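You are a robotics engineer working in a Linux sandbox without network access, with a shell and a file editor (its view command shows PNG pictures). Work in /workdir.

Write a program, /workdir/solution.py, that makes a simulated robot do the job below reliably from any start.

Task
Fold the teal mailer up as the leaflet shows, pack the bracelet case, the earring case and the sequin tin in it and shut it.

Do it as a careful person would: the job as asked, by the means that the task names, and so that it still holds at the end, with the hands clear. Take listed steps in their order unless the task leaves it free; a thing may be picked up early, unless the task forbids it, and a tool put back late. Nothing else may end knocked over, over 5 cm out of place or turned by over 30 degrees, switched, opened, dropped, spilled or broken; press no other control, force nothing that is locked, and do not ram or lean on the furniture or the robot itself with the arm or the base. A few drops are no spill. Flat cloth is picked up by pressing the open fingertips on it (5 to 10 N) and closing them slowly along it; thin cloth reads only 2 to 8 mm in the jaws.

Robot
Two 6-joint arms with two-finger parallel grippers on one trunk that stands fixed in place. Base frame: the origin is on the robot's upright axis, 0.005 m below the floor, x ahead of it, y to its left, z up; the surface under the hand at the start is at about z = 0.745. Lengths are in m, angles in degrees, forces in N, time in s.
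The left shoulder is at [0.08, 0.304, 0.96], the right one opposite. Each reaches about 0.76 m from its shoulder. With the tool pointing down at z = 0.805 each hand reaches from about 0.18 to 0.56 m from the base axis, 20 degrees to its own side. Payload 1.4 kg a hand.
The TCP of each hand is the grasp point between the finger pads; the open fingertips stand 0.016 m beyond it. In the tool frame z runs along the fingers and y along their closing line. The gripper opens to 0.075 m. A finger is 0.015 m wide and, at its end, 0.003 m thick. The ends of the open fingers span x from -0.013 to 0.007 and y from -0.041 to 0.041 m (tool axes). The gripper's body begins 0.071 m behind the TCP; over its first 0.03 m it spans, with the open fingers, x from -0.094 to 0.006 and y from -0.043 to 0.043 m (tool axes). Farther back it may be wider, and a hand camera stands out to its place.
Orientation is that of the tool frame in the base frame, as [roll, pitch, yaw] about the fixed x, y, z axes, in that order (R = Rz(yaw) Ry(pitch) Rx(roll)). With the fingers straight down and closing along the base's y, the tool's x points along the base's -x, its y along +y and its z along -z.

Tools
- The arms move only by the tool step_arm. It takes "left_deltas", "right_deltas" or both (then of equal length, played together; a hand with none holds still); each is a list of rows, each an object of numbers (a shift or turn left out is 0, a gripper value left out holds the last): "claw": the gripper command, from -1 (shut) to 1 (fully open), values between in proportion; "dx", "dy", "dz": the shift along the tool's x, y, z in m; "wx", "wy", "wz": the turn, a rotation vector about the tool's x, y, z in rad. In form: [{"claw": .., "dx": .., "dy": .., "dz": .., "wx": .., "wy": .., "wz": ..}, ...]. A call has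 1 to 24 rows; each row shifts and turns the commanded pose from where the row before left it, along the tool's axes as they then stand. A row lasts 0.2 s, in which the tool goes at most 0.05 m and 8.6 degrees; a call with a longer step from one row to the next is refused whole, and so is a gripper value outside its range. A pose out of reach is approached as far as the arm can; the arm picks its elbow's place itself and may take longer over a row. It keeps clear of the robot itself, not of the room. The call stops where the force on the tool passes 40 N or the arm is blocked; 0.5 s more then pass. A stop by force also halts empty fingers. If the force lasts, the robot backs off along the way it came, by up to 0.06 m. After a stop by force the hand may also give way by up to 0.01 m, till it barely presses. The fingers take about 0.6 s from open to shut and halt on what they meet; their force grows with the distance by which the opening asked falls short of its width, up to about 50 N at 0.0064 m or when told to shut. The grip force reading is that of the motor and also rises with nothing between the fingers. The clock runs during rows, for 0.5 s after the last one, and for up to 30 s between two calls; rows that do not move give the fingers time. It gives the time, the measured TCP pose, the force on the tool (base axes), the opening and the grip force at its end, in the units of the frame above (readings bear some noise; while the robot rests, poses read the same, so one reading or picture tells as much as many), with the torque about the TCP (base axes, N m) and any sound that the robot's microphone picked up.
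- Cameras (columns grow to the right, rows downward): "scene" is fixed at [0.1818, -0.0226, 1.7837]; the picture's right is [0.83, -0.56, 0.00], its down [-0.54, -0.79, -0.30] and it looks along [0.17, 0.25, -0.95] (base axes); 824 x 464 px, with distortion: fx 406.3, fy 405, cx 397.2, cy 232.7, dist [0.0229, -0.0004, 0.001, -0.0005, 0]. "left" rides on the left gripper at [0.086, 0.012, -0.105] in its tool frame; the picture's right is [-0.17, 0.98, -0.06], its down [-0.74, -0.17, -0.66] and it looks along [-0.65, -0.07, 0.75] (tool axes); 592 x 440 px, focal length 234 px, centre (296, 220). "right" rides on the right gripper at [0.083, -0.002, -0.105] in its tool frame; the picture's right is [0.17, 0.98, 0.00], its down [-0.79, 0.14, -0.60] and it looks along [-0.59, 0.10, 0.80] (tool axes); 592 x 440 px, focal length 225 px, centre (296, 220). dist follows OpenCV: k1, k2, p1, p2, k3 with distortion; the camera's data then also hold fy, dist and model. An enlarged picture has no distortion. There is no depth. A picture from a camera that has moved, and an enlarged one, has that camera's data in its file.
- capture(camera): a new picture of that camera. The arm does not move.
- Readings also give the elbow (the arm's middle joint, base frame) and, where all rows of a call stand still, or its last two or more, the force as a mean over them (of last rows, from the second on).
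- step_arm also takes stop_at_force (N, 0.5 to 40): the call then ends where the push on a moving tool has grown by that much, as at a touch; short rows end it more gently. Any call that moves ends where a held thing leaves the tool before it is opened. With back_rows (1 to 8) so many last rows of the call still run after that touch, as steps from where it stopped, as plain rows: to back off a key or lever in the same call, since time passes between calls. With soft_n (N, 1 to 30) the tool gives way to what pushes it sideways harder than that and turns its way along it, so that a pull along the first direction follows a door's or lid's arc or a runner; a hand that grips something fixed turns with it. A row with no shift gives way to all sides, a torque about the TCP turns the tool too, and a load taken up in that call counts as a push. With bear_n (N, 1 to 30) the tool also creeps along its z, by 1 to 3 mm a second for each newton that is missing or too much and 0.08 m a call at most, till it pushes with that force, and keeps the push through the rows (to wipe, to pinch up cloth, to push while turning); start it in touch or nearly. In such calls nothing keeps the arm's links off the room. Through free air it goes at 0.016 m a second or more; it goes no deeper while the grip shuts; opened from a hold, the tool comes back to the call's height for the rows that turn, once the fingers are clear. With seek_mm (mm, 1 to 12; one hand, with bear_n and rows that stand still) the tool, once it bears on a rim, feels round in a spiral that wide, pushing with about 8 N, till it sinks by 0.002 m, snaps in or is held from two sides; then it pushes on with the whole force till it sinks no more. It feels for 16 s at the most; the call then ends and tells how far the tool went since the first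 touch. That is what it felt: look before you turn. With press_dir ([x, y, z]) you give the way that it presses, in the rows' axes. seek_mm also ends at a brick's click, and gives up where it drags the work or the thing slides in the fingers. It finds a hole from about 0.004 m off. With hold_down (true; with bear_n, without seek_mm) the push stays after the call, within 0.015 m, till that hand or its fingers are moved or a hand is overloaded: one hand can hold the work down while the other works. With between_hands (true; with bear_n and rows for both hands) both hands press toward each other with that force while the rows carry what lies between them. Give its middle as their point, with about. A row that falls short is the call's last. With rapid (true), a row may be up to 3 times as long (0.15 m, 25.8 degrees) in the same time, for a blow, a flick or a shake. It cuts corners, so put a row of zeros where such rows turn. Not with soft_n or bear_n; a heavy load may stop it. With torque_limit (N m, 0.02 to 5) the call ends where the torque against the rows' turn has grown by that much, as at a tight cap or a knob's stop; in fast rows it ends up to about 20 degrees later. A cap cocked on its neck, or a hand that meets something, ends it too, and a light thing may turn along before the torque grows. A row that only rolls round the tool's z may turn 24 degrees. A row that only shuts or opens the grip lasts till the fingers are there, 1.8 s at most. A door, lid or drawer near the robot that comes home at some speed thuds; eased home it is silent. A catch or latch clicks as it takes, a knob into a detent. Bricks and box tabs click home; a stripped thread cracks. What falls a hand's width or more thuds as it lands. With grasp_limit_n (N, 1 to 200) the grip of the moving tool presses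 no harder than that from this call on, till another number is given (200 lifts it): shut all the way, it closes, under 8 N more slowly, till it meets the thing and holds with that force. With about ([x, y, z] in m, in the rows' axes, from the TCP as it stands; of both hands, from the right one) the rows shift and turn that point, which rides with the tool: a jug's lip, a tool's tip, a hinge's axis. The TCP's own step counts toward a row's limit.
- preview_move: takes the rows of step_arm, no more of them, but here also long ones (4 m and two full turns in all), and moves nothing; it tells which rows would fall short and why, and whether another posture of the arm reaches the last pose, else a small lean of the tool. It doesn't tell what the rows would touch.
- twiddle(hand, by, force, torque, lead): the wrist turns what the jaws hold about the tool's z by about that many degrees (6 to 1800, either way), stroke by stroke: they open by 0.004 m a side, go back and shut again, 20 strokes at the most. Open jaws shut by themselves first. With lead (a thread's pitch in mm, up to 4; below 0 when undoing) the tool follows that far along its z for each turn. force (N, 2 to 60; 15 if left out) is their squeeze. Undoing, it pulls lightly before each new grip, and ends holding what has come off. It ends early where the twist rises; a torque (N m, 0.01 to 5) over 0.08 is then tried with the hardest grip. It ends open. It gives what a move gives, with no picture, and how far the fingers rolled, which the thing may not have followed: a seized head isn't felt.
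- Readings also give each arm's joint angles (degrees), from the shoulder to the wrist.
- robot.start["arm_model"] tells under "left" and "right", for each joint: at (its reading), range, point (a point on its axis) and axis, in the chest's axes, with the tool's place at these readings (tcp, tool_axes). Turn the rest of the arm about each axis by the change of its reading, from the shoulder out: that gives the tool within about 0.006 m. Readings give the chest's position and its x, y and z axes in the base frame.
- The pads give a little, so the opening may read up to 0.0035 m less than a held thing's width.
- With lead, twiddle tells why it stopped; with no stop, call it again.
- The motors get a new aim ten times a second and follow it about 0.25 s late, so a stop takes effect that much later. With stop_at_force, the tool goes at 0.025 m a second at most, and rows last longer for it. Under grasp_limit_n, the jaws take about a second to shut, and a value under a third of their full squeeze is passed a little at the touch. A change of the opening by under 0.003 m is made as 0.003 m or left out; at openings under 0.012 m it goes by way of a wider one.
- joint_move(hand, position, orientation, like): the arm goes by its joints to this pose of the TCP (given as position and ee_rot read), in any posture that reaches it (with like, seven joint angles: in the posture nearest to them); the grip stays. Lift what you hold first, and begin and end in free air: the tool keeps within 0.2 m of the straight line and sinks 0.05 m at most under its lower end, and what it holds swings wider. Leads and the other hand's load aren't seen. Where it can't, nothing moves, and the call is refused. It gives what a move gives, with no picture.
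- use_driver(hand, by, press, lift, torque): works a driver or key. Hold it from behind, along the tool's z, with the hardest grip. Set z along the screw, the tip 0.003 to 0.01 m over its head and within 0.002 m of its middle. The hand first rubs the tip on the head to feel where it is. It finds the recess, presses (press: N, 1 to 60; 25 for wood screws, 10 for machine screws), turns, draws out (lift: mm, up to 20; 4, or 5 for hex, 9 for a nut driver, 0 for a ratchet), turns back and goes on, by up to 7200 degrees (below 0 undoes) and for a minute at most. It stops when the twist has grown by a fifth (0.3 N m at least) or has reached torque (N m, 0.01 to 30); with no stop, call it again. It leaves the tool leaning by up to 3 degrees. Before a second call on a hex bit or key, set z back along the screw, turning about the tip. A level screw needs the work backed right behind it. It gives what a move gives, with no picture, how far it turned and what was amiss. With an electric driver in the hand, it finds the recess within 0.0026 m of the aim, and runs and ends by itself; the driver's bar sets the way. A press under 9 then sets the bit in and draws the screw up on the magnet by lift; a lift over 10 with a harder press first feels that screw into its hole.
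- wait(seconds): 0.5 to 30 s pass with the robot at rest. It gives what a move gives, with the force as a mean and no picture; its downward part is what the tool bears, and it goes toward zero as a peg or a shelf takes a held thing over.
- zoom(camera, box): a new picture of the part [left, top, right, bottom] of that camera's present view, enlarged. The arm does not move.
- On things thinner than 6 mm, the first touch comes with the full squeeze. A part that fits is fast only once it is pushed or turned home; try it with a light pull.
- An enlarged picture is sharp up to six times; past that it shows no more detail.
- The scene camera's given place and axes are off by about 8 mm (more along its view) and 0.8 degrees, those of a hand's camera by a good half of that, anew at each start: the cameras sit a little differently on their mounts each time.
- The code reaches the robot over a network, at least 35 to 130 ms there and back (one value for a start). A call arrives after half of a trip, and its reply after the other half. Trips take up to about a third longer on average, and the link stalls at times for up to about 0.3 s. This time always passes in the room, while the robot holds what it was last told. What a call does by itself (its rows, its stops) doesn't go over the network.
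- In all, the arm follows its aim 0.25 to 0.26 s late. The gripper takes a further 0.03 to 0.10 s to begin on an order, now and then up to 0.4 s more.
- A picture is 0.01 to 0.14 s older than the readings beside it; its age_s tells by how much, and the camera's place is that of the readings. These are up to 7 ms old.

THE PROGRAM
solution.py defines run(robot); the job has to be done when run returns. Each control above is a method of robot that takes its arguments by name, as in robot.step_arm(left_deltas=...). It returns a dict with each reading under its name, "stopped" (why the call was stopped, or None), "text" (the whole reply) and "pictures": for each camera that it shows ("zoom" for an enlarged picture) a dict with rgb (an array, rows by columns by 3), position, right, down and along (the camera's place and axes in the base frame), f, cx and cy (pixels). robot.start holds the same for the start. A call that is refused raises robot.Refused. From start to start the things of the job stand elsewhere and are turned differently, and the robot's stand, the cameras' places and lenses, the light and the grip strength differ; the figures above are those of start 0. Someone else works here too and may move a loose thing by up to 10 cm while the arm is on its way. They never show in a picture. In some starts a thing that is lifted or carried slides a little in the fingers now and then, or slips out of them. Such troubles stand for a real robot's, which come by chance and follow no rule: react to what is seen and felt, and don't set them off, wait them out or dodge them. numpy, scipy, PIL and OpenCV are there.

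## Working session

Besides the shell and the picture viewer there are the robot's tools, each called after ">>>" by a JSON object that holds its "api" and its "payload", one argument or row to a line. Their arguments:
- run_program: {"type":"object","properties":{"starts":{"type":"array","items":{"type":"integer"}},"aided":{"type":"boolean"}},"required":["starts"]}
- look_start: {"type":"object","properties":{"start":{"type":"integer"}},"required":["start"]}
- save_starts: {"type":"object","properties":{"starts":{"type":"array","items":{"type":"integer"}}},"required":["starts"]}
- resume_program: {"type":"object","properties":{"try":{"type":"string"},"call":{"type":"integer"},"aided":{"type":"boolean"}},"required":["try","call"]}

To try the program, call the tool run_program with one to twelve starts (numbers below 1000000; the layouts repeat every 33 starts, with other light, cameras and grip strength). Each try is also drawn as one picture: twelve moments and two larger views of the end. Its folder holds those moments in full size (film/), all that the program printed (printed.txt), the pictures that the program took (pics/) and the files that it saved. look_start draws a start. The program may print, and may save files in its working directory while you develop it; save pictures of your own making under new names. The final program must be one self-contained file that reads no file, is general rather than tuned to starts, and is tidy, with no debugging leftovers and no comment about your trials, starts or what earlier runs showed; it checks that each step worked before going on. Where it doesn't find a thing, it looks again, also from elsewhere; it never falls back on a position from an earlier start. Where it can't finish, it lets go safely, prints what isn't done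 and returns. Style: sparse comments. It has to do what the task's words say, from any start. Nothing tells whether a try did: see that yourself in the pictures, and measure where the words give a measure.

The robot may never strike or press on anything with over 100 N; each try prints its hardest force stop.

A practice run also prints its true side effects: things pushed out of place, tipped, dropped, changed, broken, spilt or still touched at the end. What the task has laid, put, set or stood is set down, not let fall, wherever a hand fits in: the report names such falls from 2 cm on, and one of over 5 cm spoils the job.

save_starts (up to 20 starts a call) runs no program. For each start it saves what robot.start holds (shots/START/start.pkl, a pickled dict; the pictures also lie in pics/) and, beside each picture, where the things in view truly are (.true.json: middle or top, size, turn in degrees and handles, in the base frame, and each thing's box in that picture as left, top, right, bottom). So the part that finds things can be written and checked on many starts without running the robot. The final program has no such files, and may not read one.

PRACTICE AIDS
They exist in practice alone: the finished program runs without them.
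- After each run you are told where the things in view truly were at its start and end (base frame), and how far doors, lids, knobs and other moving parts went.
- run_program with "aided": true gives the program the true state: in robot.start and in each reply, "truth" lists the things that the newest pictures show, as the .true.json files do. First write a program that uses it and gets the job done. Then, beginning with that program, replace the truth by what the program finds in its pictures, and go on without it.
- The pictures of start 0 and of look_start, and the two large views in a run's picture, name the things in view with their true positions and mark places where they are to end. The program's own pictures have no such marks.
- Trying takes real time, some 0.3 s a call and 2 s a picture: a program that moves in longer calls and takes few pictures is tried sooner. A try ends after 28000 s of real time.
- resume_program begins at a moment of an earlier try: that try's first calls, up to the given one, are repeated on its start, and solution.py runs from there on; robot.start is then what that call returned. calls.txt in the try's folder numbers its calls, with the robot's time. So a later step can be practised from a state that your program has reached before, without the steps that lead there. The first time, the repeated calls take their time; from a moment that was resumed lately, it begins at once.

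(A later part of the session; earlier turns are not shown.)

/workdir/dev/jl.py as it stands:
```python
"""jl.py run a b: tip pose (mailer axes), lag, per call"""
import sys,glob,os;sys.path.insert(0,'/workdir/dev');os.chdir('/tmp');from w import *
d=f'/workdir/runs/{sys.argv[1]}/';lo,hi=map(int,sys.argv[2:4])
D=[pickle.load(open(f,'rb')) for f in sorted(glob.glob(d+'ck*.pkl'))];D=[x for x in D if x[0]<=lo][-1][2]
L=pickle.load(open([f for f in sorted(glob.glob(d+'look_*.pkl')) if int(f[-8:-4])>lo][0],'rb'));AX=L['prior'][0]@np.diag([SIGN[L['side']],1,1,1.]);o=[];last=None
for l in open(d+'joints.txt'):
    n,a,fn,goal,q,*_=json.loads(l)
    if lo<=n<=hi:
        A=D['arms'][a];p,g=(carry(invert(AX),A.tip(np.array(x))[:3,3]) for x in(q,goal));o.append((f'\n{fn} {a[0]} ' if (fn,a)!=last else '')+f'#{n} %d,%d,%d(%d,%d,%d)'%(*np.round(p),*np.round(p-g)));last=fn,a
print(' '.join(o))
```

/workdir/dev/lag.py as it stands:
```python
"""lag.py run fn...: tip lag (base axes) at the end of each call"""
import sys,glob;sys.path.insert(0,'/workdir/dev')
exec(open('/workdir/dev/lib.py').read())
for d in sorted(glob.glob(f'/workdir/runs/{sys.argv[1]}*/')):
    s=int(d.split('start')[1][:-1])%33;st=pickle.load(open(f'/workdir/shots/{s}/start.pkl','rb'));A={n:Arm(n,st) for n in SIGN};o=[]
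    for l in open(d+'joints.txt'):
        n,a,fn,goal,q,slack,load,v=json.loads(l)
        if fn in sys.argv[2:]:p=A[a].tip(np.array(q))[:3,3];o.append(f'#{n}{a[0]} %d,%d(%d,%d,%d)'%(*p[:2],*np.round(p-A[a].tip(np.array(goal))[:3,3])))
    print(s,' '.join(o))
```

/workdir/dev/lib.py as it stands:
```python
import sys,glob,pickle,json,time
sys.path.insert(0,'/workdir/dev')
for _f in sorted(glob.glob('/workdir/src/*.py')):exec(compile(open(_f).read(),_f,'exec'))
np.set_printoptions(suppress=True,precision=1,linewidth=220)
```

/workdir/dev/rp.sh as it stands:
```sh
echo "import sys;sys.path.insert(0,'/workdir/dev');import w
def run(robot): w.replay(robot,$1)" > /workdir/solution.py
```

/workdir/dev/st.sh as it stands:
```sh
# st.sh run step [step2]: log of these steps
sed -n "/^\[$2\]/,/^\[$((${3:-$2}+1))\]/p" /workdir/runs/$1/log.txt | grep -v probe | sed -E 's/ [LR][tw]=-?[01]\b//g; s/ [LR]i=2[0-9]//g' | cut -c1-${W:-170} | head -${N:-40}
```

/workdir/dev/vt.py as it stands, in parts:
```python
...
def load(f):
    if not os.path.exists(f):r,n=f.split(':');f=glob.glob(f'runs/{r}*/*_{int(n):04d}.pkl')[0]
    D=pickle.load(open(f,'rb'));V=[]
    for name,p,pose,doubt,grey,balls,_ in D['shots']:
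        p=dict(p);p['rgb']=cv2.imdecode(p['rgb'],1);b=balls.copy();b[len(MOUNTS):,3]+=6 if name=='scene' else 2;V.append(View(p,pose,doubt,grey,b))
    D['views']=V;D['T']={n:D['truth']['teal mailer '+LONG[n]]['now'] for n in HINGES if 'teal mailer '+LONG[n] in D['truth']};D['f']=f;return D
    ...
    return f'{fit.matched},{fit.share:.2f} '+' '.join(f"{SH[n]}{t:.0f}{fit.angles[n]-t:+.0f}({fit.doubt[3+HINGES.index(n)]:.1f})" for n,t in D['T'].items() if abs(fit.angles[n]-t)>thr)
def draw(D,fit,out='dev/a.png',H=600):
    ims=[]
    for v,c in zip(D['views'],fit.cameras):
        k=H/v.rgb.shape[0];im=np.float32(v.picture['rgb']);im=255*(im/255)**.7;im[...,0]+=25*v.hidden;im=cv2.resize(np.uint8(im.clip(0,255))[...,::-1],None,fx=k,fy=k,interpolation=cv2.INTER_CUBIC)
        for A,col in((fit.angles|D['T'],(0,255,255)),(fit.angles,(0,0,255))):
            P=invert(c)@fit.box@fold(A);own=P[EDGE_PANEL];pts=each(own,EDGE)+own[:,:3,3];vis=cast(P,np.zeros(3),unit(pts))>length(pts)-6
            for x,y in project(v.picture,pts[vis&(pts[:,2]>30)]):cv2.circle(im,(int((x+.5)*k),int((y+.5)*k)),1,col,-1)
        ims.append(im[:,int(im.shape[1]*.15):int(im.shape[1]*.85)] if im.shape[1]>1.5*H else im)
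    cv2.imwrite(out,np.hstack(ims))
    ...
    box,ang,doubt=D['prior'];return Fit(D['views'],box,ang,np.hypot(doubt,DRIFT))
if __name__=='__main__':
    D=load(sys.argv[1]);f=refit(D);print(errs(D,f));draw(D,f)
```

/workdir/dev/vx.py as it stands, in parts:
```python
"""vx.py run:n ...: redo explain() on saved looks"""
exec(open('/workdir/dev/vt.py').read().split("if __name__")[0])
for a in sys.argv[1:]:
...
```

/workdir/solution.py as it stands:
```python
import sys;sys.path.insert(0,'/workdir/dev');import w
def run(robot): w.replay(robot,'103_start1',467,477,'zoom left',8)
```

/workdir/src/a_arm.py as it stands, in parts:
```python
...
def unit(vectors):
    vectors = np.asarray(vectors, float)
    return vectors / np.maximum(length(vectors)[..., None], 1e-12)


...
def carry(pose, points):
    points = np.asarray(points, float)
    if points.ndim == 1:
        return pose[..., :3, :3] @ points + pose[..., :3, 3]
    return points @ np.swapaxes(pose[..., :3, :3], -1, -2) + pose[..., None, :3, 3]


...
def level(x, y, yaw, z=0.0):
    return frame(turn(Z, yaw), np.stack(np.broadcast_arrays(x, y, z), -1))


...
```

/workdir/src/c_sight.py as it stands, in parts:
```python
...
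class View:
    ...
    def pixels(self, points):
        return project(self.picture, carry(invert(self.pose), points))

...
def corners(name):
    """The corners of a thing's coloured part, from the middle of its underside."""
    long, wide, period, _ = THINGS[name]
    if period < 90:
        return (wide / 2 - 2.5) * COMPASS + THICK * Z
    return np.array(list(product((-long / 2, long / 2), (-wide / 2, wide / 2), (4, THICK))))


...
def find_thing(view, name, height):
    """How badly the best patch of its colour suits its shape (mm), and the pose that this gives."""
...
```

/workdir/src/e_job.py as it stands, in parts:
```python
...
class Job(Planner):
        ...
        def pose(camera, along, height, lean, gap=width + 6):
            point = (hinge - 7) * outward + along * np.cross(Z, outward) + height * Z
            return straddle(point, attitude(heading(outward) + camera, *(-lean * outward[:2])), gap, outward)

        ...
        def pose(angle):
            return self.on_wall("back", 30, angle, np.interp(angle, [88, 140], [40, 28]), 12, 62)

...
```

>>> {"api": "resume_program", "payload": {
  "try": "103_start1",
  "call": 467,
  "aided": true
}}

```text
start 1: the program ran to its end; ended at 908 s after 48 calls; force stops 0; side effects: none; picture: runs/104_start1/film.png
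truly, at the start (base frame, m): teal mailer middle [0.364, 0.125, 0.744], turned -90.0 degrees; bracelet case middle [0.287, -0.121, 0.761], turned -158.0 degrees; teal mailer inside top [0.368, 0.125, 0.746], turned -90.0 degrees; earring case middle [0.392, -0.113, 0.761], turned 57.0 degrees; sequin tin middle [0.469, -0.104, 0.761], turned 154.0 degrees; teal mailer front wall middle [0.272, 0.126, 0.744], turned to 0.0 degrees (shut 90.0, open 0.0); teal mailer left front ear middle [0.273, 0.248, 0.744], turned to -0.0 degrees (shut 90.0, open 0.0); teal mailer left outer wall middle [0.365, 0.255, 0.744], turned to -0.0 degrees (shut 90.0, open 0.0); teal mailer right front ear middle [0.272, 0.003, 0.744], turned to -0.0 degrees (shut 90.0, open 0.0); order board middle [0.367, -0.101, 0.748], turned 96.0 degrees; teal mailer left wall top middle [0.365, 0.29, 0.744], turned to 0.0 degrees (shut 90.0, open 0.0); teal mailer back wall middle [0.457, 0.125, 0.744], turned to -0.0 degrees (shut 90.0, open 0.0); teal mailer right inner wall middle [0.363, -0.074, 0.744], turned to -0.0 degrees (shut 90.0, open 0.0); teal mailer right outer wall middle [0.364, -0.005, 0.744], turned to 0.0 degrees (shut 90.0, open 0.0); teal mailer right wall top middle [0.364, -0.04, 0.744], turned to -0.0 degrees (shut 90.0, open 0.0); teal mailer left back ear middle [0.456, 0.247, 0.744], turned to 0.0 degrees (shut 90.0, open 0.0)
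truly, at the end (base frame, m): teal mailer middle [0.373, 0.238, 0.744], turned -60.0 degrees; bracelet case middle [0.287, -0.126, 0.76], turned -159.0 degrees; teal mailer inside top [0.377, 0.24, 0.746], turned -60.0 degrees; earring case middle [0.393, -0.119, 0.76], turned 56.0 degrees; sequin tin middle [0.47, -0.111, 0.76], turned 154.0 degrees; teal mailer right inner wall middle [0.427, 0.147, 0.806], turned to 70.9 degrees (shut 90.0, open 0.0); teal mailer right front ear middle [0.392, 0.136, 0.776], turned to 84.3 degrees (shut 90.0, open 0.0); teal mailer right wall top middle [0.443, 0.12, 0.797], turned to 45.9 degrees (shut 90.0, open 0.0); teal mailer right outer wall middle [0.433, 0.136, 0.769], turned to 51.8 degrees (shut 90.0, open 0.0); teal mailer right back ear middle [0.455, 0.172, 0.776], turned to 83.6 degrees (shut 90.0, open 0.0); teal mailer right lid wing middle [0.5, 0.184, 0.866], turned to 0.1 degrees (shut 90.0, open 0.0); teal mailer front wall middle [0.319, 0.206, 0.775], turned to 86.5 degrees (shut 90.0, open 0.0); teal mailer lid middle [0.444, 0.279, 0.865], turned to -9.9 degrees (shut 90.0, open 0.0); teal mailer back wall middle [0.429, 0.27, 0.776], turned to 85.5 degrees (shut 90.0, open 0.0); teal mailer tuck flap middle [0.455, 0.286, 0.951], turned to 18.5 degrees (shut 90.0, open 0.0); teal mailer left front ear middle [0.292, 0.305, 0.776], turned to 82.4 degrees (shut 90.0, open 0.0)
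truly, parts that move: teal mailer front wall turns from 90 (shut) to 0 (open) degrees: 0 at the start, 0 to 149.2 on the way, 86.5 at the end; teal mailer left front ear turns from 90 (shut) to 0 (open) degrees: -0 at the start, -29.4 to 151.7 on the way, 82.4 at the end; teal mailer left outer wall turns from 90 (shut) to 0 (open) degrees: -0 at the start, -0.1 to 0.8 on the way, 0.2 at the end; teal mailer right front ear turns from 90 (shut) to 0 (open) degrees: -0 at the start, -29.4 to 154.4 on the way, 84.3 at the end; teal mailer left wall top turns from 90 (shut) to 0 (open) degrees: 0 at the start, -0.2 to 0.7 on the way, 0.6 at the end; teal mailer back wall turns from 90 (shut) to 0 (open) degrees: -0 at the start, -0.1 to 154.6 on the way, 85.5 at the end; teal mailer right inner wall turns from 90 (shut) to 0 (open) degrees: -0 at the start, -0 to 119.9 on the way, 70.9 at the end; teal mailer right outer wall turns from 90 (shut) to 0 (open) degrees: 0 at the start, -0.1 to 90.4 on the way, 51.8 at the end
```

```bash
cd /workdir && sed -E 's/ (L|T|L[a-z]+|Rw)=-?[0-9]+//g' runs/104_start1/log.txt; ls runs/104_start1/pics | grep png | tr '\n' ' '
```

```text
468 378,222,744 y-63 B=80 F=89 Rbe=93 Rfe=90 Ri=85 Ro=90 Rt=61
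468 378,222,744 y-63 F=89 Rbe=90 Rfe=90 Ri=118 Ro=90 Rt=60
468 378,222,744 y-63 F=89 Rbe=90 Rfe=90 Ri=120 Ro=90 Rt=60
469 378,223,744 y-63 B=82 F=89 Rbe=90 Rfe=90 Ri=120 Ro=90 Rt=60
469 378,223,744 y-63 B=82 F=89 Rbe=90 Rfe=90 Ri=120 Ro=90 Rt=60
470 378,223,744 y-63 B=82 F=89 Rbe=90 Rfe=90 Ri=120 Ro=90 Rt=60
470 378,223,744 y-63 B=82 F=89 Rbe=90 Rfe=90 Ri=120 Ro=90 Rt=60
470 378,223,744 y-63 B=82 F=89 Rbe=90 Rfe=90 Ri=120 Ro=90 Rt=60
471 373,217,747 y-63 t1 B=83 F=88 Rbe=90 Rfe=90 Ri=106 Ro=90 Rt=66
472 371,218,749 y-63 t2 B=83 F=88 Rbe=90 Rfe=90 Ri=112 Ro=90 Rt=68
473 371,226,744 y-62 B=83 F=88 Rbe=90 Rfe=90 Ri=110 Ro=90 Rt=70
474 371,236,744 y-62 B=83 F=88 Rbe=90 Rfe=90 Ri=107 Ro=90 Rt=73
475 369,242,744 y-62 B=84 F=88 Rbe=90 Rfe=90 Ri=101 Ro=90 Rt=79
  #507 !! heard: click, click
476 368,247,744 y-62 B=84 F=88 Rbe=90 Rfe=90 Ri=100 Ro=90 Rt=81
477 373,238,744 y-59 B=86 F=88 Rbe=89 Rfe=89 Ri=88 Ro=87 Rt=57
477 373,238,744 y-60 B=86 F=86 Rbe=84 Rfe=84 Ri=71 Ro=52 Rt=46
521_zoom.png 522_left.png 524_zoom.png 525_left.png 527_zoom.png 528_left.png 530_zoom.png 531_left.png 533_zoom.png 534_left.png 536_zoom.png 537_left.png 539_zoom.png 540_left.png 542_zoom.png 543_left.png 545_zoom.png 546_left.png 548_zoom.png 549_left.png 551_zoom.png 552_left.png 554_zoom.png 555_left.png 557_zoom.png 558_left.png 560_zoom.png 561_left.png 563_zoom.png 564_left.png 566_zoom.png 567_left.png 
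```

```bash
cd /workdir && for r in 2 3 1; do N=16 bash dev/st.sh 103_start$r 16 | sed -E 's/ (L|T|F|B|[LR][a-z]+)=-?[0-9]+//g' | cut -c1-110; done; grep -E "set_down" runs/103_start{2,3}/joints.txt | tail -30| cut -d, -f1 | tr '\n' ' '
```

```text
[16] pack the sequin tin #697 t=1248 real=1895
  thing sequin tin [-2.8 -0.2  5.2]
  station 421>4 L415,101,-79
  #706 427,132,748 y-81 |451,0.89 e0,-4,0
  #715 428,97,748 y-81 |422,0.89 e2,-3,0
  station 0 r r
  thing sequin tin [2.1 3.6 6.7]
  thing sequin tin [4.9 5.7 7.1]
  #730 428,97,748 y-81 |554,0.87 e-1,-0,0
  #739 428,97,748 y-81 |543,0.88 e-1,-0,0
  thing sequin tin [ 3.6  2.  -2.6]
   sequin tin [-27.2  -5.8  18. ] tilt 27
[17] fold the right wing #741 t=1320 real=1972
[16] pack the sequin tin #616 t=1200 real=1781
  thing sequin tin [ 1.1  2.8 -0.1]
  station 316>4 L393,91,-95
  #620 391,121,747 y-97 |498,0.86 e3,1,-0
  #628 390,91,747 y-97 |494,0.87 e4,0,-0
  station 0 r r
  thing sequin tin [-1.6  6.8  4. ]
  thing sequin tin [ 1.6 10.   5.8]
  #643 390,91,747 y-97 |666,0.92 e2,3,-0
  #652 391,90,747 y-97 |653,0.93 e0,0,-0
  thing sequin tin [ 0.7  3.6 -5.4]
   sequin tin [-24.7  -4.   20. ] tilt 31
[17] fold the right wing #654 t=1267 real=1851
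[16] pack the sequin tin #613 t=1130 real=1714
  thing sequin tin [ 3.  -1.7 -6.8]
  station 0 l l
  thing sequin tin [4.8 0.  4.1]
  thing sequin tin [ 5.5 -1.2  0.2]
  #630 443,170,744 y-78 |610,0.85 e-2,-1,-1
  #639 443,170,744 y-78 |620,0.86 e-0,-2,-1
   sequin tin [ 21.6 -13.8  10. ] tilt 0
[17] fold the right wing #642 t=1176 real=1757
runs/103_start2/joints.txt:[691 runs/103_start2/joints.txt:[692 runs/103_start2/joints.txt:[731 runs/103_start2/joints.txt:[732 runs/103_start2/joints.txt:[733 runs/103_start2/joints.txt:[734 runs/103_start2/joints.txt:[735 runs/103_start2/joints.txt:[736 runs/103_start2/joints.txt:[737 runs/103_start3/joints.txt:[578 runs/103_start3/joints.txt:[579 runs/103_start3/joints.txt:[580 runs/103_start3/joints.txt:[581 runs/103_start3/joints.txt:[582 runs/103_start3/joints.txt:[583 runs/103_start3/joints.txt:[584 runs/103_start3/joints.txt:[606 runs/103_start3/joints.txt:[607 runs/103_start3/joints.txt:[608 runs/103_start3/joints.txt:[609 runs/103_start3/joints.txt:[610 runs/103_start3/joints.txt:[611 runs/103_start3/joints.txt:[612 runs/103_start3/joints.txt:[644 runs/103_start3/joints.txt:[645 runs/103_start3/joints.txt:[646 runs/103_start3/joints.txt:[647 runs/103_start3/joints.txt:[648 runs/103_start3/joints.txt:[649 runs/103_start3/joints.txt:[650 
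```

```bash
cd /workdir && grep -h "^  thing" runs/103_start{3,2,0}/log.txt | tr -s ' ' | cut -d' ' -f3,5- | tr '\n' ';' | cut -c1-1500; python3 dev/jl.py 103_start3 644 651; cat > dev/tt.py <<'EOF'
exec(open('/workdir/dev/vt.py').read().split("if __name__")[0])
ims=[]
for f in sorted(sum([glob.glob(f'runs/{r}*/thing_*.pkl') for r in sys.argv[2:]],[])):
    D=load(f)
    if sys.argv[1] not in D['name'] or D['step']<14:continue
    v=D['views'][0];n=D['name'];h=D['box'][2,3]-HALF_CARD+BOARD;err,p=find_thing(v,n,h);t=D['truth'].get(n)
    if t is None:continue
    P=D['shift']@level(*np.array(t['centre'][:2])*1e3,t['yaw']);P[2,3]=h
    c=v.pixels(carry(P,rim(n)));m=c.mean(0);r=max(np.ptp(c,axis=0))*.85;k=100/r
    im=cv2.warpAffine(v.picture['rgb'][...,::-1],np.array([[k,0,100-k*m[0]],[0,k,100-k*m[1]]]),(200,200),flags=cv2.INTER_CUBIC)
    for Q,col in((P,(0,255,0)),(p,(0,0,255))):
        if Q is not None:
            for x,y in (v.pixels(carry(Q,corners(n)))-m)*k+100:cv2.circle(im,(int(x),int(y)),1,col,-1)
    cv2.putText(im,f[-8:-4]+' %.1f'%err,(2,12),0,.4,(255,255,255));ims.append(im)
ims+=[0*ims[0]]*(-len(ims)%8);cv2.imwrite('dev/a.png',np.vstack([np.hstack(ims[i:i+8]) for i in range(0,len(ims),8)]))
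EOF
python3 dev/tt.py tin 103
```

```text
bracelet [ 0.2 -0.8 -0.3];bracelet [3.7 0.7 0. ];bracelet [ 2. 1.9 -0.4];bracelet [-1.1 -0.4 -0. ];earring [-0.3 -0.5 -0.5];earring [ 2.9 -1.3 -0.4];earring [ 3. -3.2 -0.5];earring [-0.8 2.1 -1.8];sequin [ 1.1 2.8 -0.1];sequin [-1.6 6.8 4. ];sequin [ 1.6 10. 5.8];sequin [ 0.7 3.6 -5.4];earring [ 0.4 1.9 -1. ];bracelet [ 1.8 1.4 -1.1];earring [ 0.3 1.9 -0.7];bracelet [ 1.8 1.4 -0.9];earring [ 0.1 2.1 -1.3];bracelet [ 2. 1.5 -1.7];bracelet [ 1.6 1.3 -1. ];bracelet [-3.5 1.7 -0.5];bracelet [-3.3 2.6 0. ];bracelet [ 1.4 -3.3 1.8];earring [ 0.6 2.4 -0.7];earring [-2.4 -1.1 -0.5];earring [-2.5 -0.1 -0.1];earring [ 2. -0.1 -0.1];sequin [-2.8 -0.2 5.2];sequin [2.1 3.6 6.7];sequin [4.9 5.7 7.1];sequin [ 3.6 2. -2.6];bracelet [1.6 0.1 1.3];bracelet [-2.2 -0.3 0.1];bracelet [-3. 1.5 0.8];bracelet [ 1.5 -0.7 0.5];earring [-0.4 2. 1.4];earring [-0.5 -2.5 1.6];earring [ 1.6 -2.2 1.1];earring [1.3 5.1 1.8];sequin [-0.9 -0.9 -3.7];sequin [-2. 5.1 -0.7];sequin [ 0.5 -1.2 -4.5];sequin [-0.4 1.4 -5.8];

set_down r #644 -23,-24,73(1,-3,-2) #645 -24,-24,73(0,-3,-2) #646 -24,-18,27(0,3,3) #647 -25,-21,26(-1,0,2) #648 -25,-21,16(-1,0,11) #649 -26,-20,9(-2,1,4) #650 -22,-28,89(2,-2,-4)
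```

View /workdir/dev/a.png

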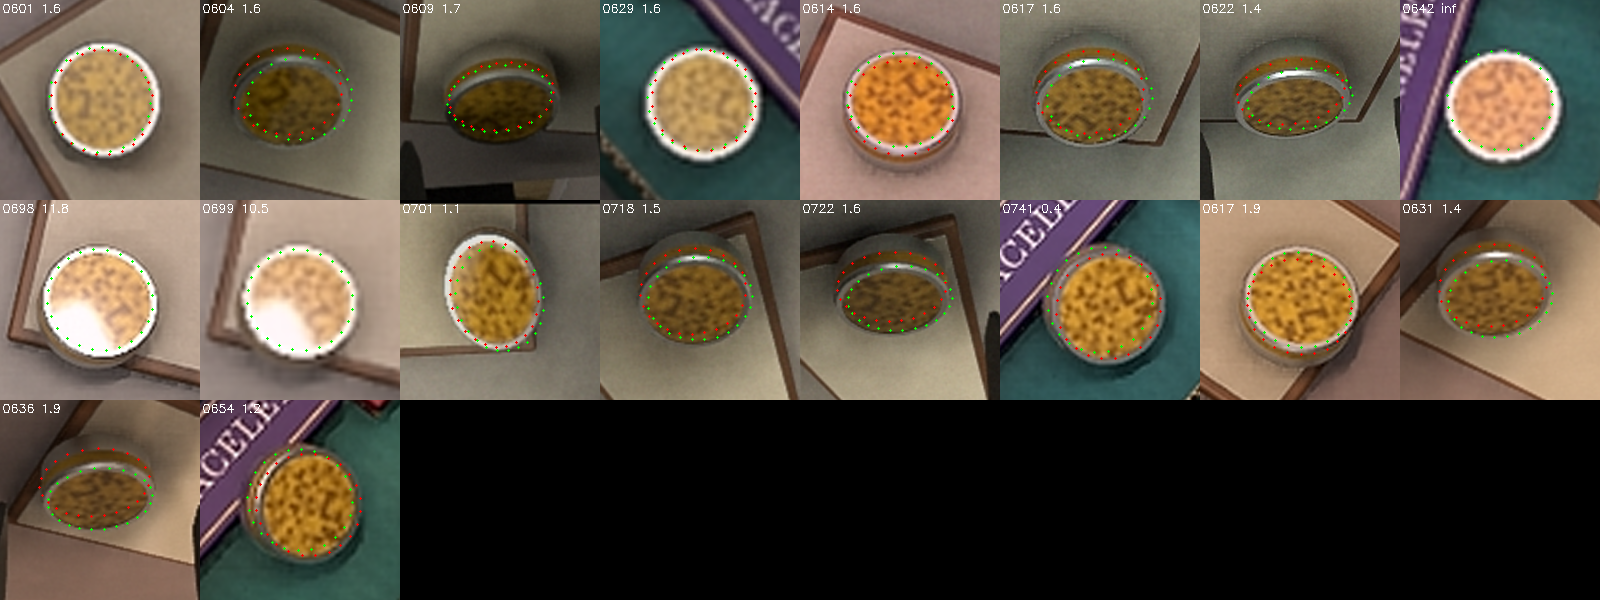

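```bash
cd /workdir && for r in 0 1 2 3; do for n in $(grep set_down runs/103_start$r/joints.txt | cut -d, -f1 | tr -d '[' | awk 'NR>1&&$1!=p+1{print p} {p=$1} END{print p}'); do python3 dev/jl.py 103_start$r $((n-2)) $((n-1)) | tr -d '\n'; done; echo; done; cat > /tmp/t.py <<'EOF'
exec(open('/workdir/dev/vt.py').read().split("if __name__")[0])
old=corners
for f in sorted(glob.glob('runs/103*/thing_*.pkl')):
    D=load(f)
    if 'tin' not in D['name'] or D['step']<14:continue
    v=D['views'][0];n=D['name'];h=D['box'][2,3]-HALF_CARD+BOARD;t=D['truth'].get(n)
    if t is None or t['centre'][2]*1e3<h-D['shift'][2,3]+5 or t['tilt']:continue
    P=D['shift']@level(*np.array(t['centre'][:2])*1e3,t['yaw']);o=f[-8:-4]+D['shots'][0][0][0];w=unit((v.pose[:3,3]-P[:3,3])*[1,1,0])
    for r,z in((19.5,None),(18.5,None),(19.5,6),(19.5,8),(19.5,10)):
        def corners(name):return np.vstack([r*COMPASS+THICK*Z]+([21.5*COMPASS+z*Z] if z else []))
        e,p=find_thing(v,n,h)
        if p is not None:o+=' | %.1f %+.1f'%(e,(p-P)[:3,3]@w)
    print(o)
EOF
python3 /tmp/t.py
```

```text
set_down l #566 -25,25,11(2,0,0) #567 -26,29,13(1,4,2)set_down l #594 54,16,12(1,0,-1) #595 53,19,14(0,3,1)set_down l #623 -22,-19,5(2,2,1) #624 -23,-20,5(1,1,1)
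set_down l #578 -28,26,13(-1,1,2) #579 -29,27,13(-2,2,2)set_down l #607 53,15,13(0,-1,0) #608 53,15,13(0,-1,0)set_down l #635 -23,-21,5(1,0,0) #636 -23,-21,5(1,0,0)
set_down r #663 -29,29,16(-2,4,5) #664 -30,29,13(-3,4,2)set_down r #690 54,17,13(1,1,0) #691 54,19,14(1,3,1)set_down r #735 -27,-20,11(-3,1,6) #736 -27,-21,11(-3,0,6)
set_down r #582 -27,26,16(0,1,4) #583 -27,27,16(0,2,5)set_down r #610 52,17,17(-1,1,4) #611 50,17,17(-3,1,4)set_down r #648 -25,-21,16(-1,0,11) #649 -26,-20,9(-2,1,4)
0601s | 1.6 +0.0 | 1.4 +0.0 | 2.1 -0.9 | 2.1 -0.7 | 2.1 -0.6
0604l | 1.6 +3.7 | 1.8 +4.2 | 0.5 -3.4 | 0.4 -2.5 | 0.5 -1.5
0609l | 1.7 +1.1 | 2.0 +1.8 | 0.8 -8.7 | 0.7 -7.3 | 0.6 -5.9
0614s | 1.6 +3.4 | 1.8 +3.4 | 1.4 -0.8 | 1.5 -0.2 | 1.5 +0.3
0617l | 1.6 +3.5 | 1.8 +4.0 | 0.6 -3.9 | 0.5 -3.0 | 0.6 -2.0
0622l | 1.4 +4.8 | 1.6 +5.4 | 0.8 -5.9 | 0.5 -4.3 | 0.3 -2.8
0698s | 11.8 +137.9 | 12.0 +137.9 | 11.3 +135.9 | 11.4 +136.2 | 11.4 +136.6
0699s | 10.5 +139.6 | 10.7 +139.7 | 10.0 +137.7 | 10.1 +138.0 | 10.1 +138.4
0701r | 1.1 +0.9 | 0.8 +1.2 | 1.8 -1.9 | 1.7 -1.7 | 1.7 -1.5
0718r | 1.5 +3.5 | 1.7 +4.0 | 0.6 -3.2 | 0.6 -2.3 | 0.7 -1.5
0722r | 1.6 +7.0 | 1.8 +7.6 | 0.8 -2.5 | 0.7 -1.2 | 0.7 +0.2
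0617s | 1.9 +2.8 | 2.1 +2.9 | 1.2 -1.1 | 1.3 -0.6 | 1.3 -0.1
0631r | 1.4 +6.7 | 1.6 +7.1 | 0.9 -0.4 | 0.9 +0.5 | 1.0 +1.4
0636r | 1.9 +10.0 | 2.0 +10.6 | 1.1 +0.1 | 1.1 +1.5 | 1.1 +2.9
```

```bash
cd /workdir && sed -n '/^\[2\]/,/^\[5\]/p' runs/103_start2/log.txt | grep -v thing | cut -c1-110 | tr -s ' ' | tr '\n' ';' | cut -c1-2600; echo; grep -h -o "Fz-\?[0-9]*" runs/103*/log.txt | tr '\n' ' '; python3 dev/lag.py 103_start2 lift_flap | cut -c1-1200
```

```text
[2] start the front wall #30 t=44 real=49; station 7 r l,90,35,38; #34 468,107,748 y-176 |469,0.99 e3,-1,0; probe -4.0: +-2.3 f5 dz2.3 Fz25; probe -2.8: +3.6 f10 dz2.2 Fz23; #45 469,108,748 y-175 F=16 |458,0.98 e4,-1,-0; station 9 r l,90,35,45; #48 469,108,748 y-175 F=16 |453,0.98 e4,-1,-0; probe -4.0: +-0.1 f2 dz2.5 Fz24; probe -2.8: +-0.5 f6 dz2.4 Fz22; probe -1.6: +-0.9 f11 dz2.3 Fz21; probe -0.4: +-0.5 f9 dz1.2 Fz22; probe 0.8: +-0.9 f9 dz0.4 Fz22; probe 2.0: +-0.5 f16 dz2.4 Fz22; #63 !! stopped in row 18 (left hand): the force on the tool passed its limit at 42 N (the readings are from ; TROUBLE Trouble('stopped in row 18 (left hand): the force on the tool passed its limit at 42 N (the readings; #70 472,106,748 y-177 Rfe=1 Rw=1 |392,0.99 e1,0,-0; station 9 r l,90,35,38; #74 472,106,748 y-177 F=16 Rbe=1 Rfe=1 Ro=1 |453,0.99 e3,1,-0 Rfe+4; probe -4.0: +-1.5 f7 dz2.5 Fz24; probe -2.8: +3.0 f10 dz2.2 Fz22; #85 471,108,748 y-177 F=26 Rbe=1 Rfe=1 |441,0.98 e3,-1,-0 Rfe+4 Rt+4 Ri+4;[3] start the left wall #85 t=159 real=204; station 324>6 L362,187,-176; #88 471,108,748 y-177 F=26 Rfe=1 |524,0.97 e2,-2,-0 Rfe+4 Rt+4 Ri+5; #96 381,163,748 y-178 F=27 Rfe=1 |511,0.95 e5,-1,0 Rfe+5 Ro-4 Rt+4 Ri+5; station 7 l l,90,0,52; #99 381,163,748 y-178 F=27 |307,0.75 e0,-2,0 Ro-4; probe -4.0: +-0.6 f0 dz4.7 Fz26; probe -2.8: +-0.6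 f0 dz3.8 Fz23; probe -1.6: +-0.6 f0 dz2.9 Fz23; probe -0.4: +-0.2 f0 dz2.1 Fz22; probe 0.8: +-1.7 f6 dz1.1 Fz22; probe 2.0: +0.9 f9 dz1.0 Fz22; #115 !! stopped in row 17 (left hand): the force on the tool passed its limit at 50 N (the readings are from; TROUBLE Trouble('stopped in row 17 (left hand): the force on the tool passed its limit at 50 N (the readings; #122 383,163,748 y-178 F=27 Rfe=1 |377,0.99 e1,1,-0 Rfe+6; station 32>5 L371,204,-150; #126 383,163,748 y-178 F=27 Lt=1 Rfe=1 |507,0.97 e6,0,-0 Rfe+6 Ro-6 Rt+13 Ri+14; #135 397,178,748 y-153 F=24 Lt=1 Rfe=1 |542,0.98 e1,-3,0 Rfe+5 Ro-7 Rt+8 Ri+9; station 34>5 L367,186,-151; #138 397,178,748 y-153 F=24 Lt=1 Rfe=1 |521,0.98 e2,-3,0 Rfe+5 Ro-7 Rt+7 Ri+8; #147 391,165,748 y-153 F=25 Lt=1 Rfe=1 |540,0.98 e0,-3,-0 Rfe+5 Ro-7 Rt+6 Ri+7; station 72>5 L363,173,-152; #150 391,165,748 y-153 F=25 Lt=1 Rfe=1 |526,0.98 e2,-1,-0 Rfe+4 Ro-6 Rt+6 Ri+7; #159 383,154,748 y-153 F=26 Lt=1 Rfe=1 |536,0.98 e1,-2,0 Rfe+4 Ro-6 Rt+6 Ri+7; station 1 l l,-90,0,52; #162 383,154,748 y-153 F=26 Lt=1 |426,0.95 e-11,2,0 Ro-5; probe -4.0: +7.6 f11 dz2.7 Fz23; #172 384,154,748 y-153 F=26 Li=23 |434,0.97 e-12,1,0 Ro-5;[4] start the right wall #172 t=306 real=432; station 11113>5 L432,164,-143; #175 384,154,748 y-153 F=26 Li

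Fz27 Fz22 Fz26 Fz22 Fz24 Fz26 Fz28 Fz25 Fz26 Fz23 Fz24 Fz21 Fz25 Fz23 Fz23 Fz19 Fz25 Fz23 Fz24 Fz22 Fz21 Fz22 Fz22 Fz22 Fz24 Fz22 Fz26 Fz23 Fz23 Fz22 Fz22 Fz22 Fz23 Fz27 Fz23 Fz26 Fz22 Fz27 Fz22 Fz27 Fz24 Fz26 Fz23 Fz24 Fz22 Fz25 Fz22 Fz26 Fz22 2 #35l 426,189(-1,-2,0) #36l 426,192(-1,2,-2) #37l 428,190(1,-1,3) #38l 424,194(-3,3,-4) #39l 423,199(-4,8,-4) #40l 423,193(-4,2,-3) #41l 425,193(-2,2,-4) #42l 423,191(-2,5,0) #43l 426,191(-1,1,-1) #49l 425,192(-1,0,-1) #50l 425,193(-2,2,-3) #51l 423,198(-4,6,-4) #52l 423,192(-3,0,-3) #53l 424,195(-2,3,-4) #54l 424,199(-3,8,-3) #55l 424,194(-3,3,-4) #56l 423,201(-3,9,-4) #57l 423,194(-3,3,-5) #58l 423,200(-3,9,-4) #59l 423,195(-3,4,-4) #60l 423,201(-4,10,-4) #61l 424,195(-3,4,-4) #62l 423,201(-3,10,-4) #75l 432,187(-1,-2,-1) #76l 432,190(-1,1,-1) #77l 433,189(0,0,1) #78l 430,192(-2,3,-4) #79l 429,196(-3,7,-4) #80l 430,190(-3,1,-4) #81l 431,191(-2,2,-4) #82l 430,193(-1,8,1) #83l 432,190(-2,1,-1) #100l 588,168(3,-1,0) #101l 585,169(1,0,0) #102l 580,171(-4,2,0) #103l 586,171(2,2,-1) #104l 580,171(-4,3,0) #105l 583,170(-2,1,-3) #106l 577,170(-7,2,-1) #107l 580,168(-4,0,-4) #108l 574,170(-10,1,-4) #109l 578,169(-6,0,-6) #110l 572,168(-12,0,-6) #111l 576,168(-8,-1,-8) #112l 570,168(-14,0,-7) #113l 571,168(-13,0,-10) #114l 567,169(-17,1,-10) #163l 573,245(-1,1,-3) #164l 575,243(0,-1,3) #165l 572,245(-2,1,-3) #166l 573,245(-1,1,-1) #167l 572,245(-2,1,-2) #169l 556,241(-8,2,-3) #170l 569,24
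```

```bash
cd /workdir && python3 dev/jl.py 103_start2 139 145; bash dev/rp.sh "'103_start2',138,145,'left',3"
```

```text
take_front l #139 -49,-117,42(2,0,-1) #140 -52,-117,44(-1,0,1) #141 -50,-99,15(2,-1,0) 
clamp l #142 -52,-75,38(0,3,4) 
tow l #143 -39,-83,39(-1,3,3) #144 -40,-85,38(-2,2,3) 
leave_front l #145 -41,-131,57(-1,0,0)
```

>>> {"api": "resume_program", "payload": {
  "try": "103_start2",
  "call": 138,
  "aided": true
}}

```text
start 2: the program ran to its end; ended at 269 s after 26 calls; force stops 2, the hardest at 50 N; side effects: none; picture: runs/105_start2/film.png
truly, at the start (base frame, m): teal mailer middle [0.468, 0.107, 0.748], turned -176.0 degrees; bracelet case middle [0.423, -0.353, 0.764], turned 69.0 degrees; teal mailer inside top [0.469, 0.103, 0.749], turned -176.0 degrees; earring case middle [0.375, -0.254, 0.764], turned 15.0 degrees; sequin tin middle [0.321, -0.17, 0.764], turned 84.0 degrees; teal mailer right inner wall middle [0.27, 0.093, 0.748], turned to 0.0 degrees (shut 90.0, open 0.0); teal mailer right wall top middle [0.304, 0.095, 0.748], turned to 0.0 degrees (shut 90.0, open 0.0); teal mailer right outer wall middle [0.339, 0.098, 0.748], turned to 0.0 degrees (shut 90.0, open 0.0); order board middle [0.377, -0.287, 0.751], turned -145.0 degrees; teal mailer right back ear middle [0.353, 0.007, 0.748], turned to 0.0 degrees (shut 90.0, open 0.0); teal mailer right lid wing middle [0.372, -0.086, 0.748], turned to 0.0 degrees (shut 90.0, open 0.0); teal mailer right front ear middle [0.34, 0.19, 0.748], turned to -0.0 degrees (shut 90.0, open 0.0); teal mailer tuck flap middle [0.488, -0.164, 0.748], turned to -0.0 degrees (shut 90.0, open 0.0); teal mailer lid middle [0.482, -0.077, 0.748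], turned to 0.0 degrees (shut 90.0, open 0.0); teal mailer back wall middle [0.475, 0.014, 0.748], turned to -0.0 degrees (shut 90.0, open 0.0); teal mailer front wall middle [0.462, 0.2, 0.748], turned to 0.0 degrees (shut 90.0, open 0.0)
truly, at the end (base frame, m): teal mailer middle [0.391, 0.17, 0.748], turned -153.0 degrees; bracelet case middle [0.423, -0.355, 0.764], turned 70.0 degrees; teal mailer inside top [0.393, 0.166, 0.749], turned -153.0 degrees; earring case middle [0.374, -0.257, 0.764], turned 16.0 degrees; sequin tin middle [0.319, -0.173, 0.764], turned 84.0 degrees; teal mailer front wall middle [0.35, 0.249, 0.761], turned to 25.0 degrees (shut 90.0, open 0.0); teal mailer left front ear middle [0.459, 0.305, 0.761], turned to -0.0 degrees (shut 90.0, open 0.0); teal mailer right front ear middle [0.241, 0.192, 0.761], turned to 0.6 degrees (shut 90.0, open 0.0); teal mailer left outer wall middle [0.506, 0.229, 0.748], turned to 0.0 degrees (shut 90.0, open 0.0); teal mailer left wall top middle [0.537, 0.245, 0.748], turned to 0.6 degrees (shut 90.0, open 0.0); teal mailer left inner wall middle [0.568, 0.261, 0.748], turned to -0.2 degrees (shut 90.0, open 0.0); teal mailer right outer wall middle [0.275, 0.11, 0.748], turned to 0.2 degrees (shut 90.0, open 0.0); teal mailer back wall middle [0.433, 0.087, 0.748], turned to -0.0 degrees (shut 90.0, open 0.0); teal mailer right wall top middle [0.244, 0.094, 0.748], turned to 0.0 degrees (shut 90.0, open 0.0); teal mailer left back ear middle [0.541, 0.144, 0.748], turned to 0.1 degrees (shut 90.0, open 0.0); teal mailer right inner wall middle [0.214, 0.078, 0.748], turned to 0.0 degrees (shut 90.0, open 0.0)
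truly, parts that move: teal mailer right inner wall turns from 90 (shut) to 0 (open) degrees: 0 at the start, 0 to 0 on the way, 0 at the end; teal mailer right wall top turns from 90 (shut) to 0 (open) degrees: 0 at the start, 0 to 0 on the way, 0 at the end; teal mailer right outer wall turns from 90 (shut) to 0 (open) degrees: 0 at the start, 0 to 0.9 on the way, 0.2 at the end; teal mailer right back ear turns from 90 (shut) to 0 (open) degrees: 0 at the start, 0 to 1.4 on the way, 1.2 at the end; teal mailer right lid wing turns from 90 (shut) to 0 (open) degrees: 0 at the start, 0 to 0.9 on the way, 0.9 at the end; teal mailer right front ear turns from 90 (shut) to 0 (open) degrees: -0 at the start, -0 to 0.6 on the way, 0.6 at the end; teal mailer tuck flap turns from 90 (shut) to 0 (open) degrees: -0 at the start, -0 to -0 on the way, 0 at the end; teal mailer lid turns from 90 (shut) to 0 (open) degrees: 0 at the start, 0 to 0.5 on the way, 0.1 at the end
```

```bash
cd /workdir && sed -E 's/ (L|T|[LR][a-z]+)=-?[0-9]+//g' runs/105_start2/log.txt | tr '\n' ';'
```

```text
139 397,178,748 y-153 F=24;140 397,178,748 y-153 F=24;141 397,178,748 y-153 F=24;141 397,178,748 y-153 F=24;142 398,179,748 y-153 F=52;142 401,176,750 y-153 t2 B=2 F=52;142 401,176,750 y-153 t2 B=2 F=52;143 388,175,750 y-152 t2 B=2 F=52;144 387,176,750 y-153 t2 B=2 F=52;145 391,169,748 y-153 F=29;145 391,169,748 y-153 F=25;145 391,170,748 y-153 F=25;145 391,170,748 y-153 F=25;
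```

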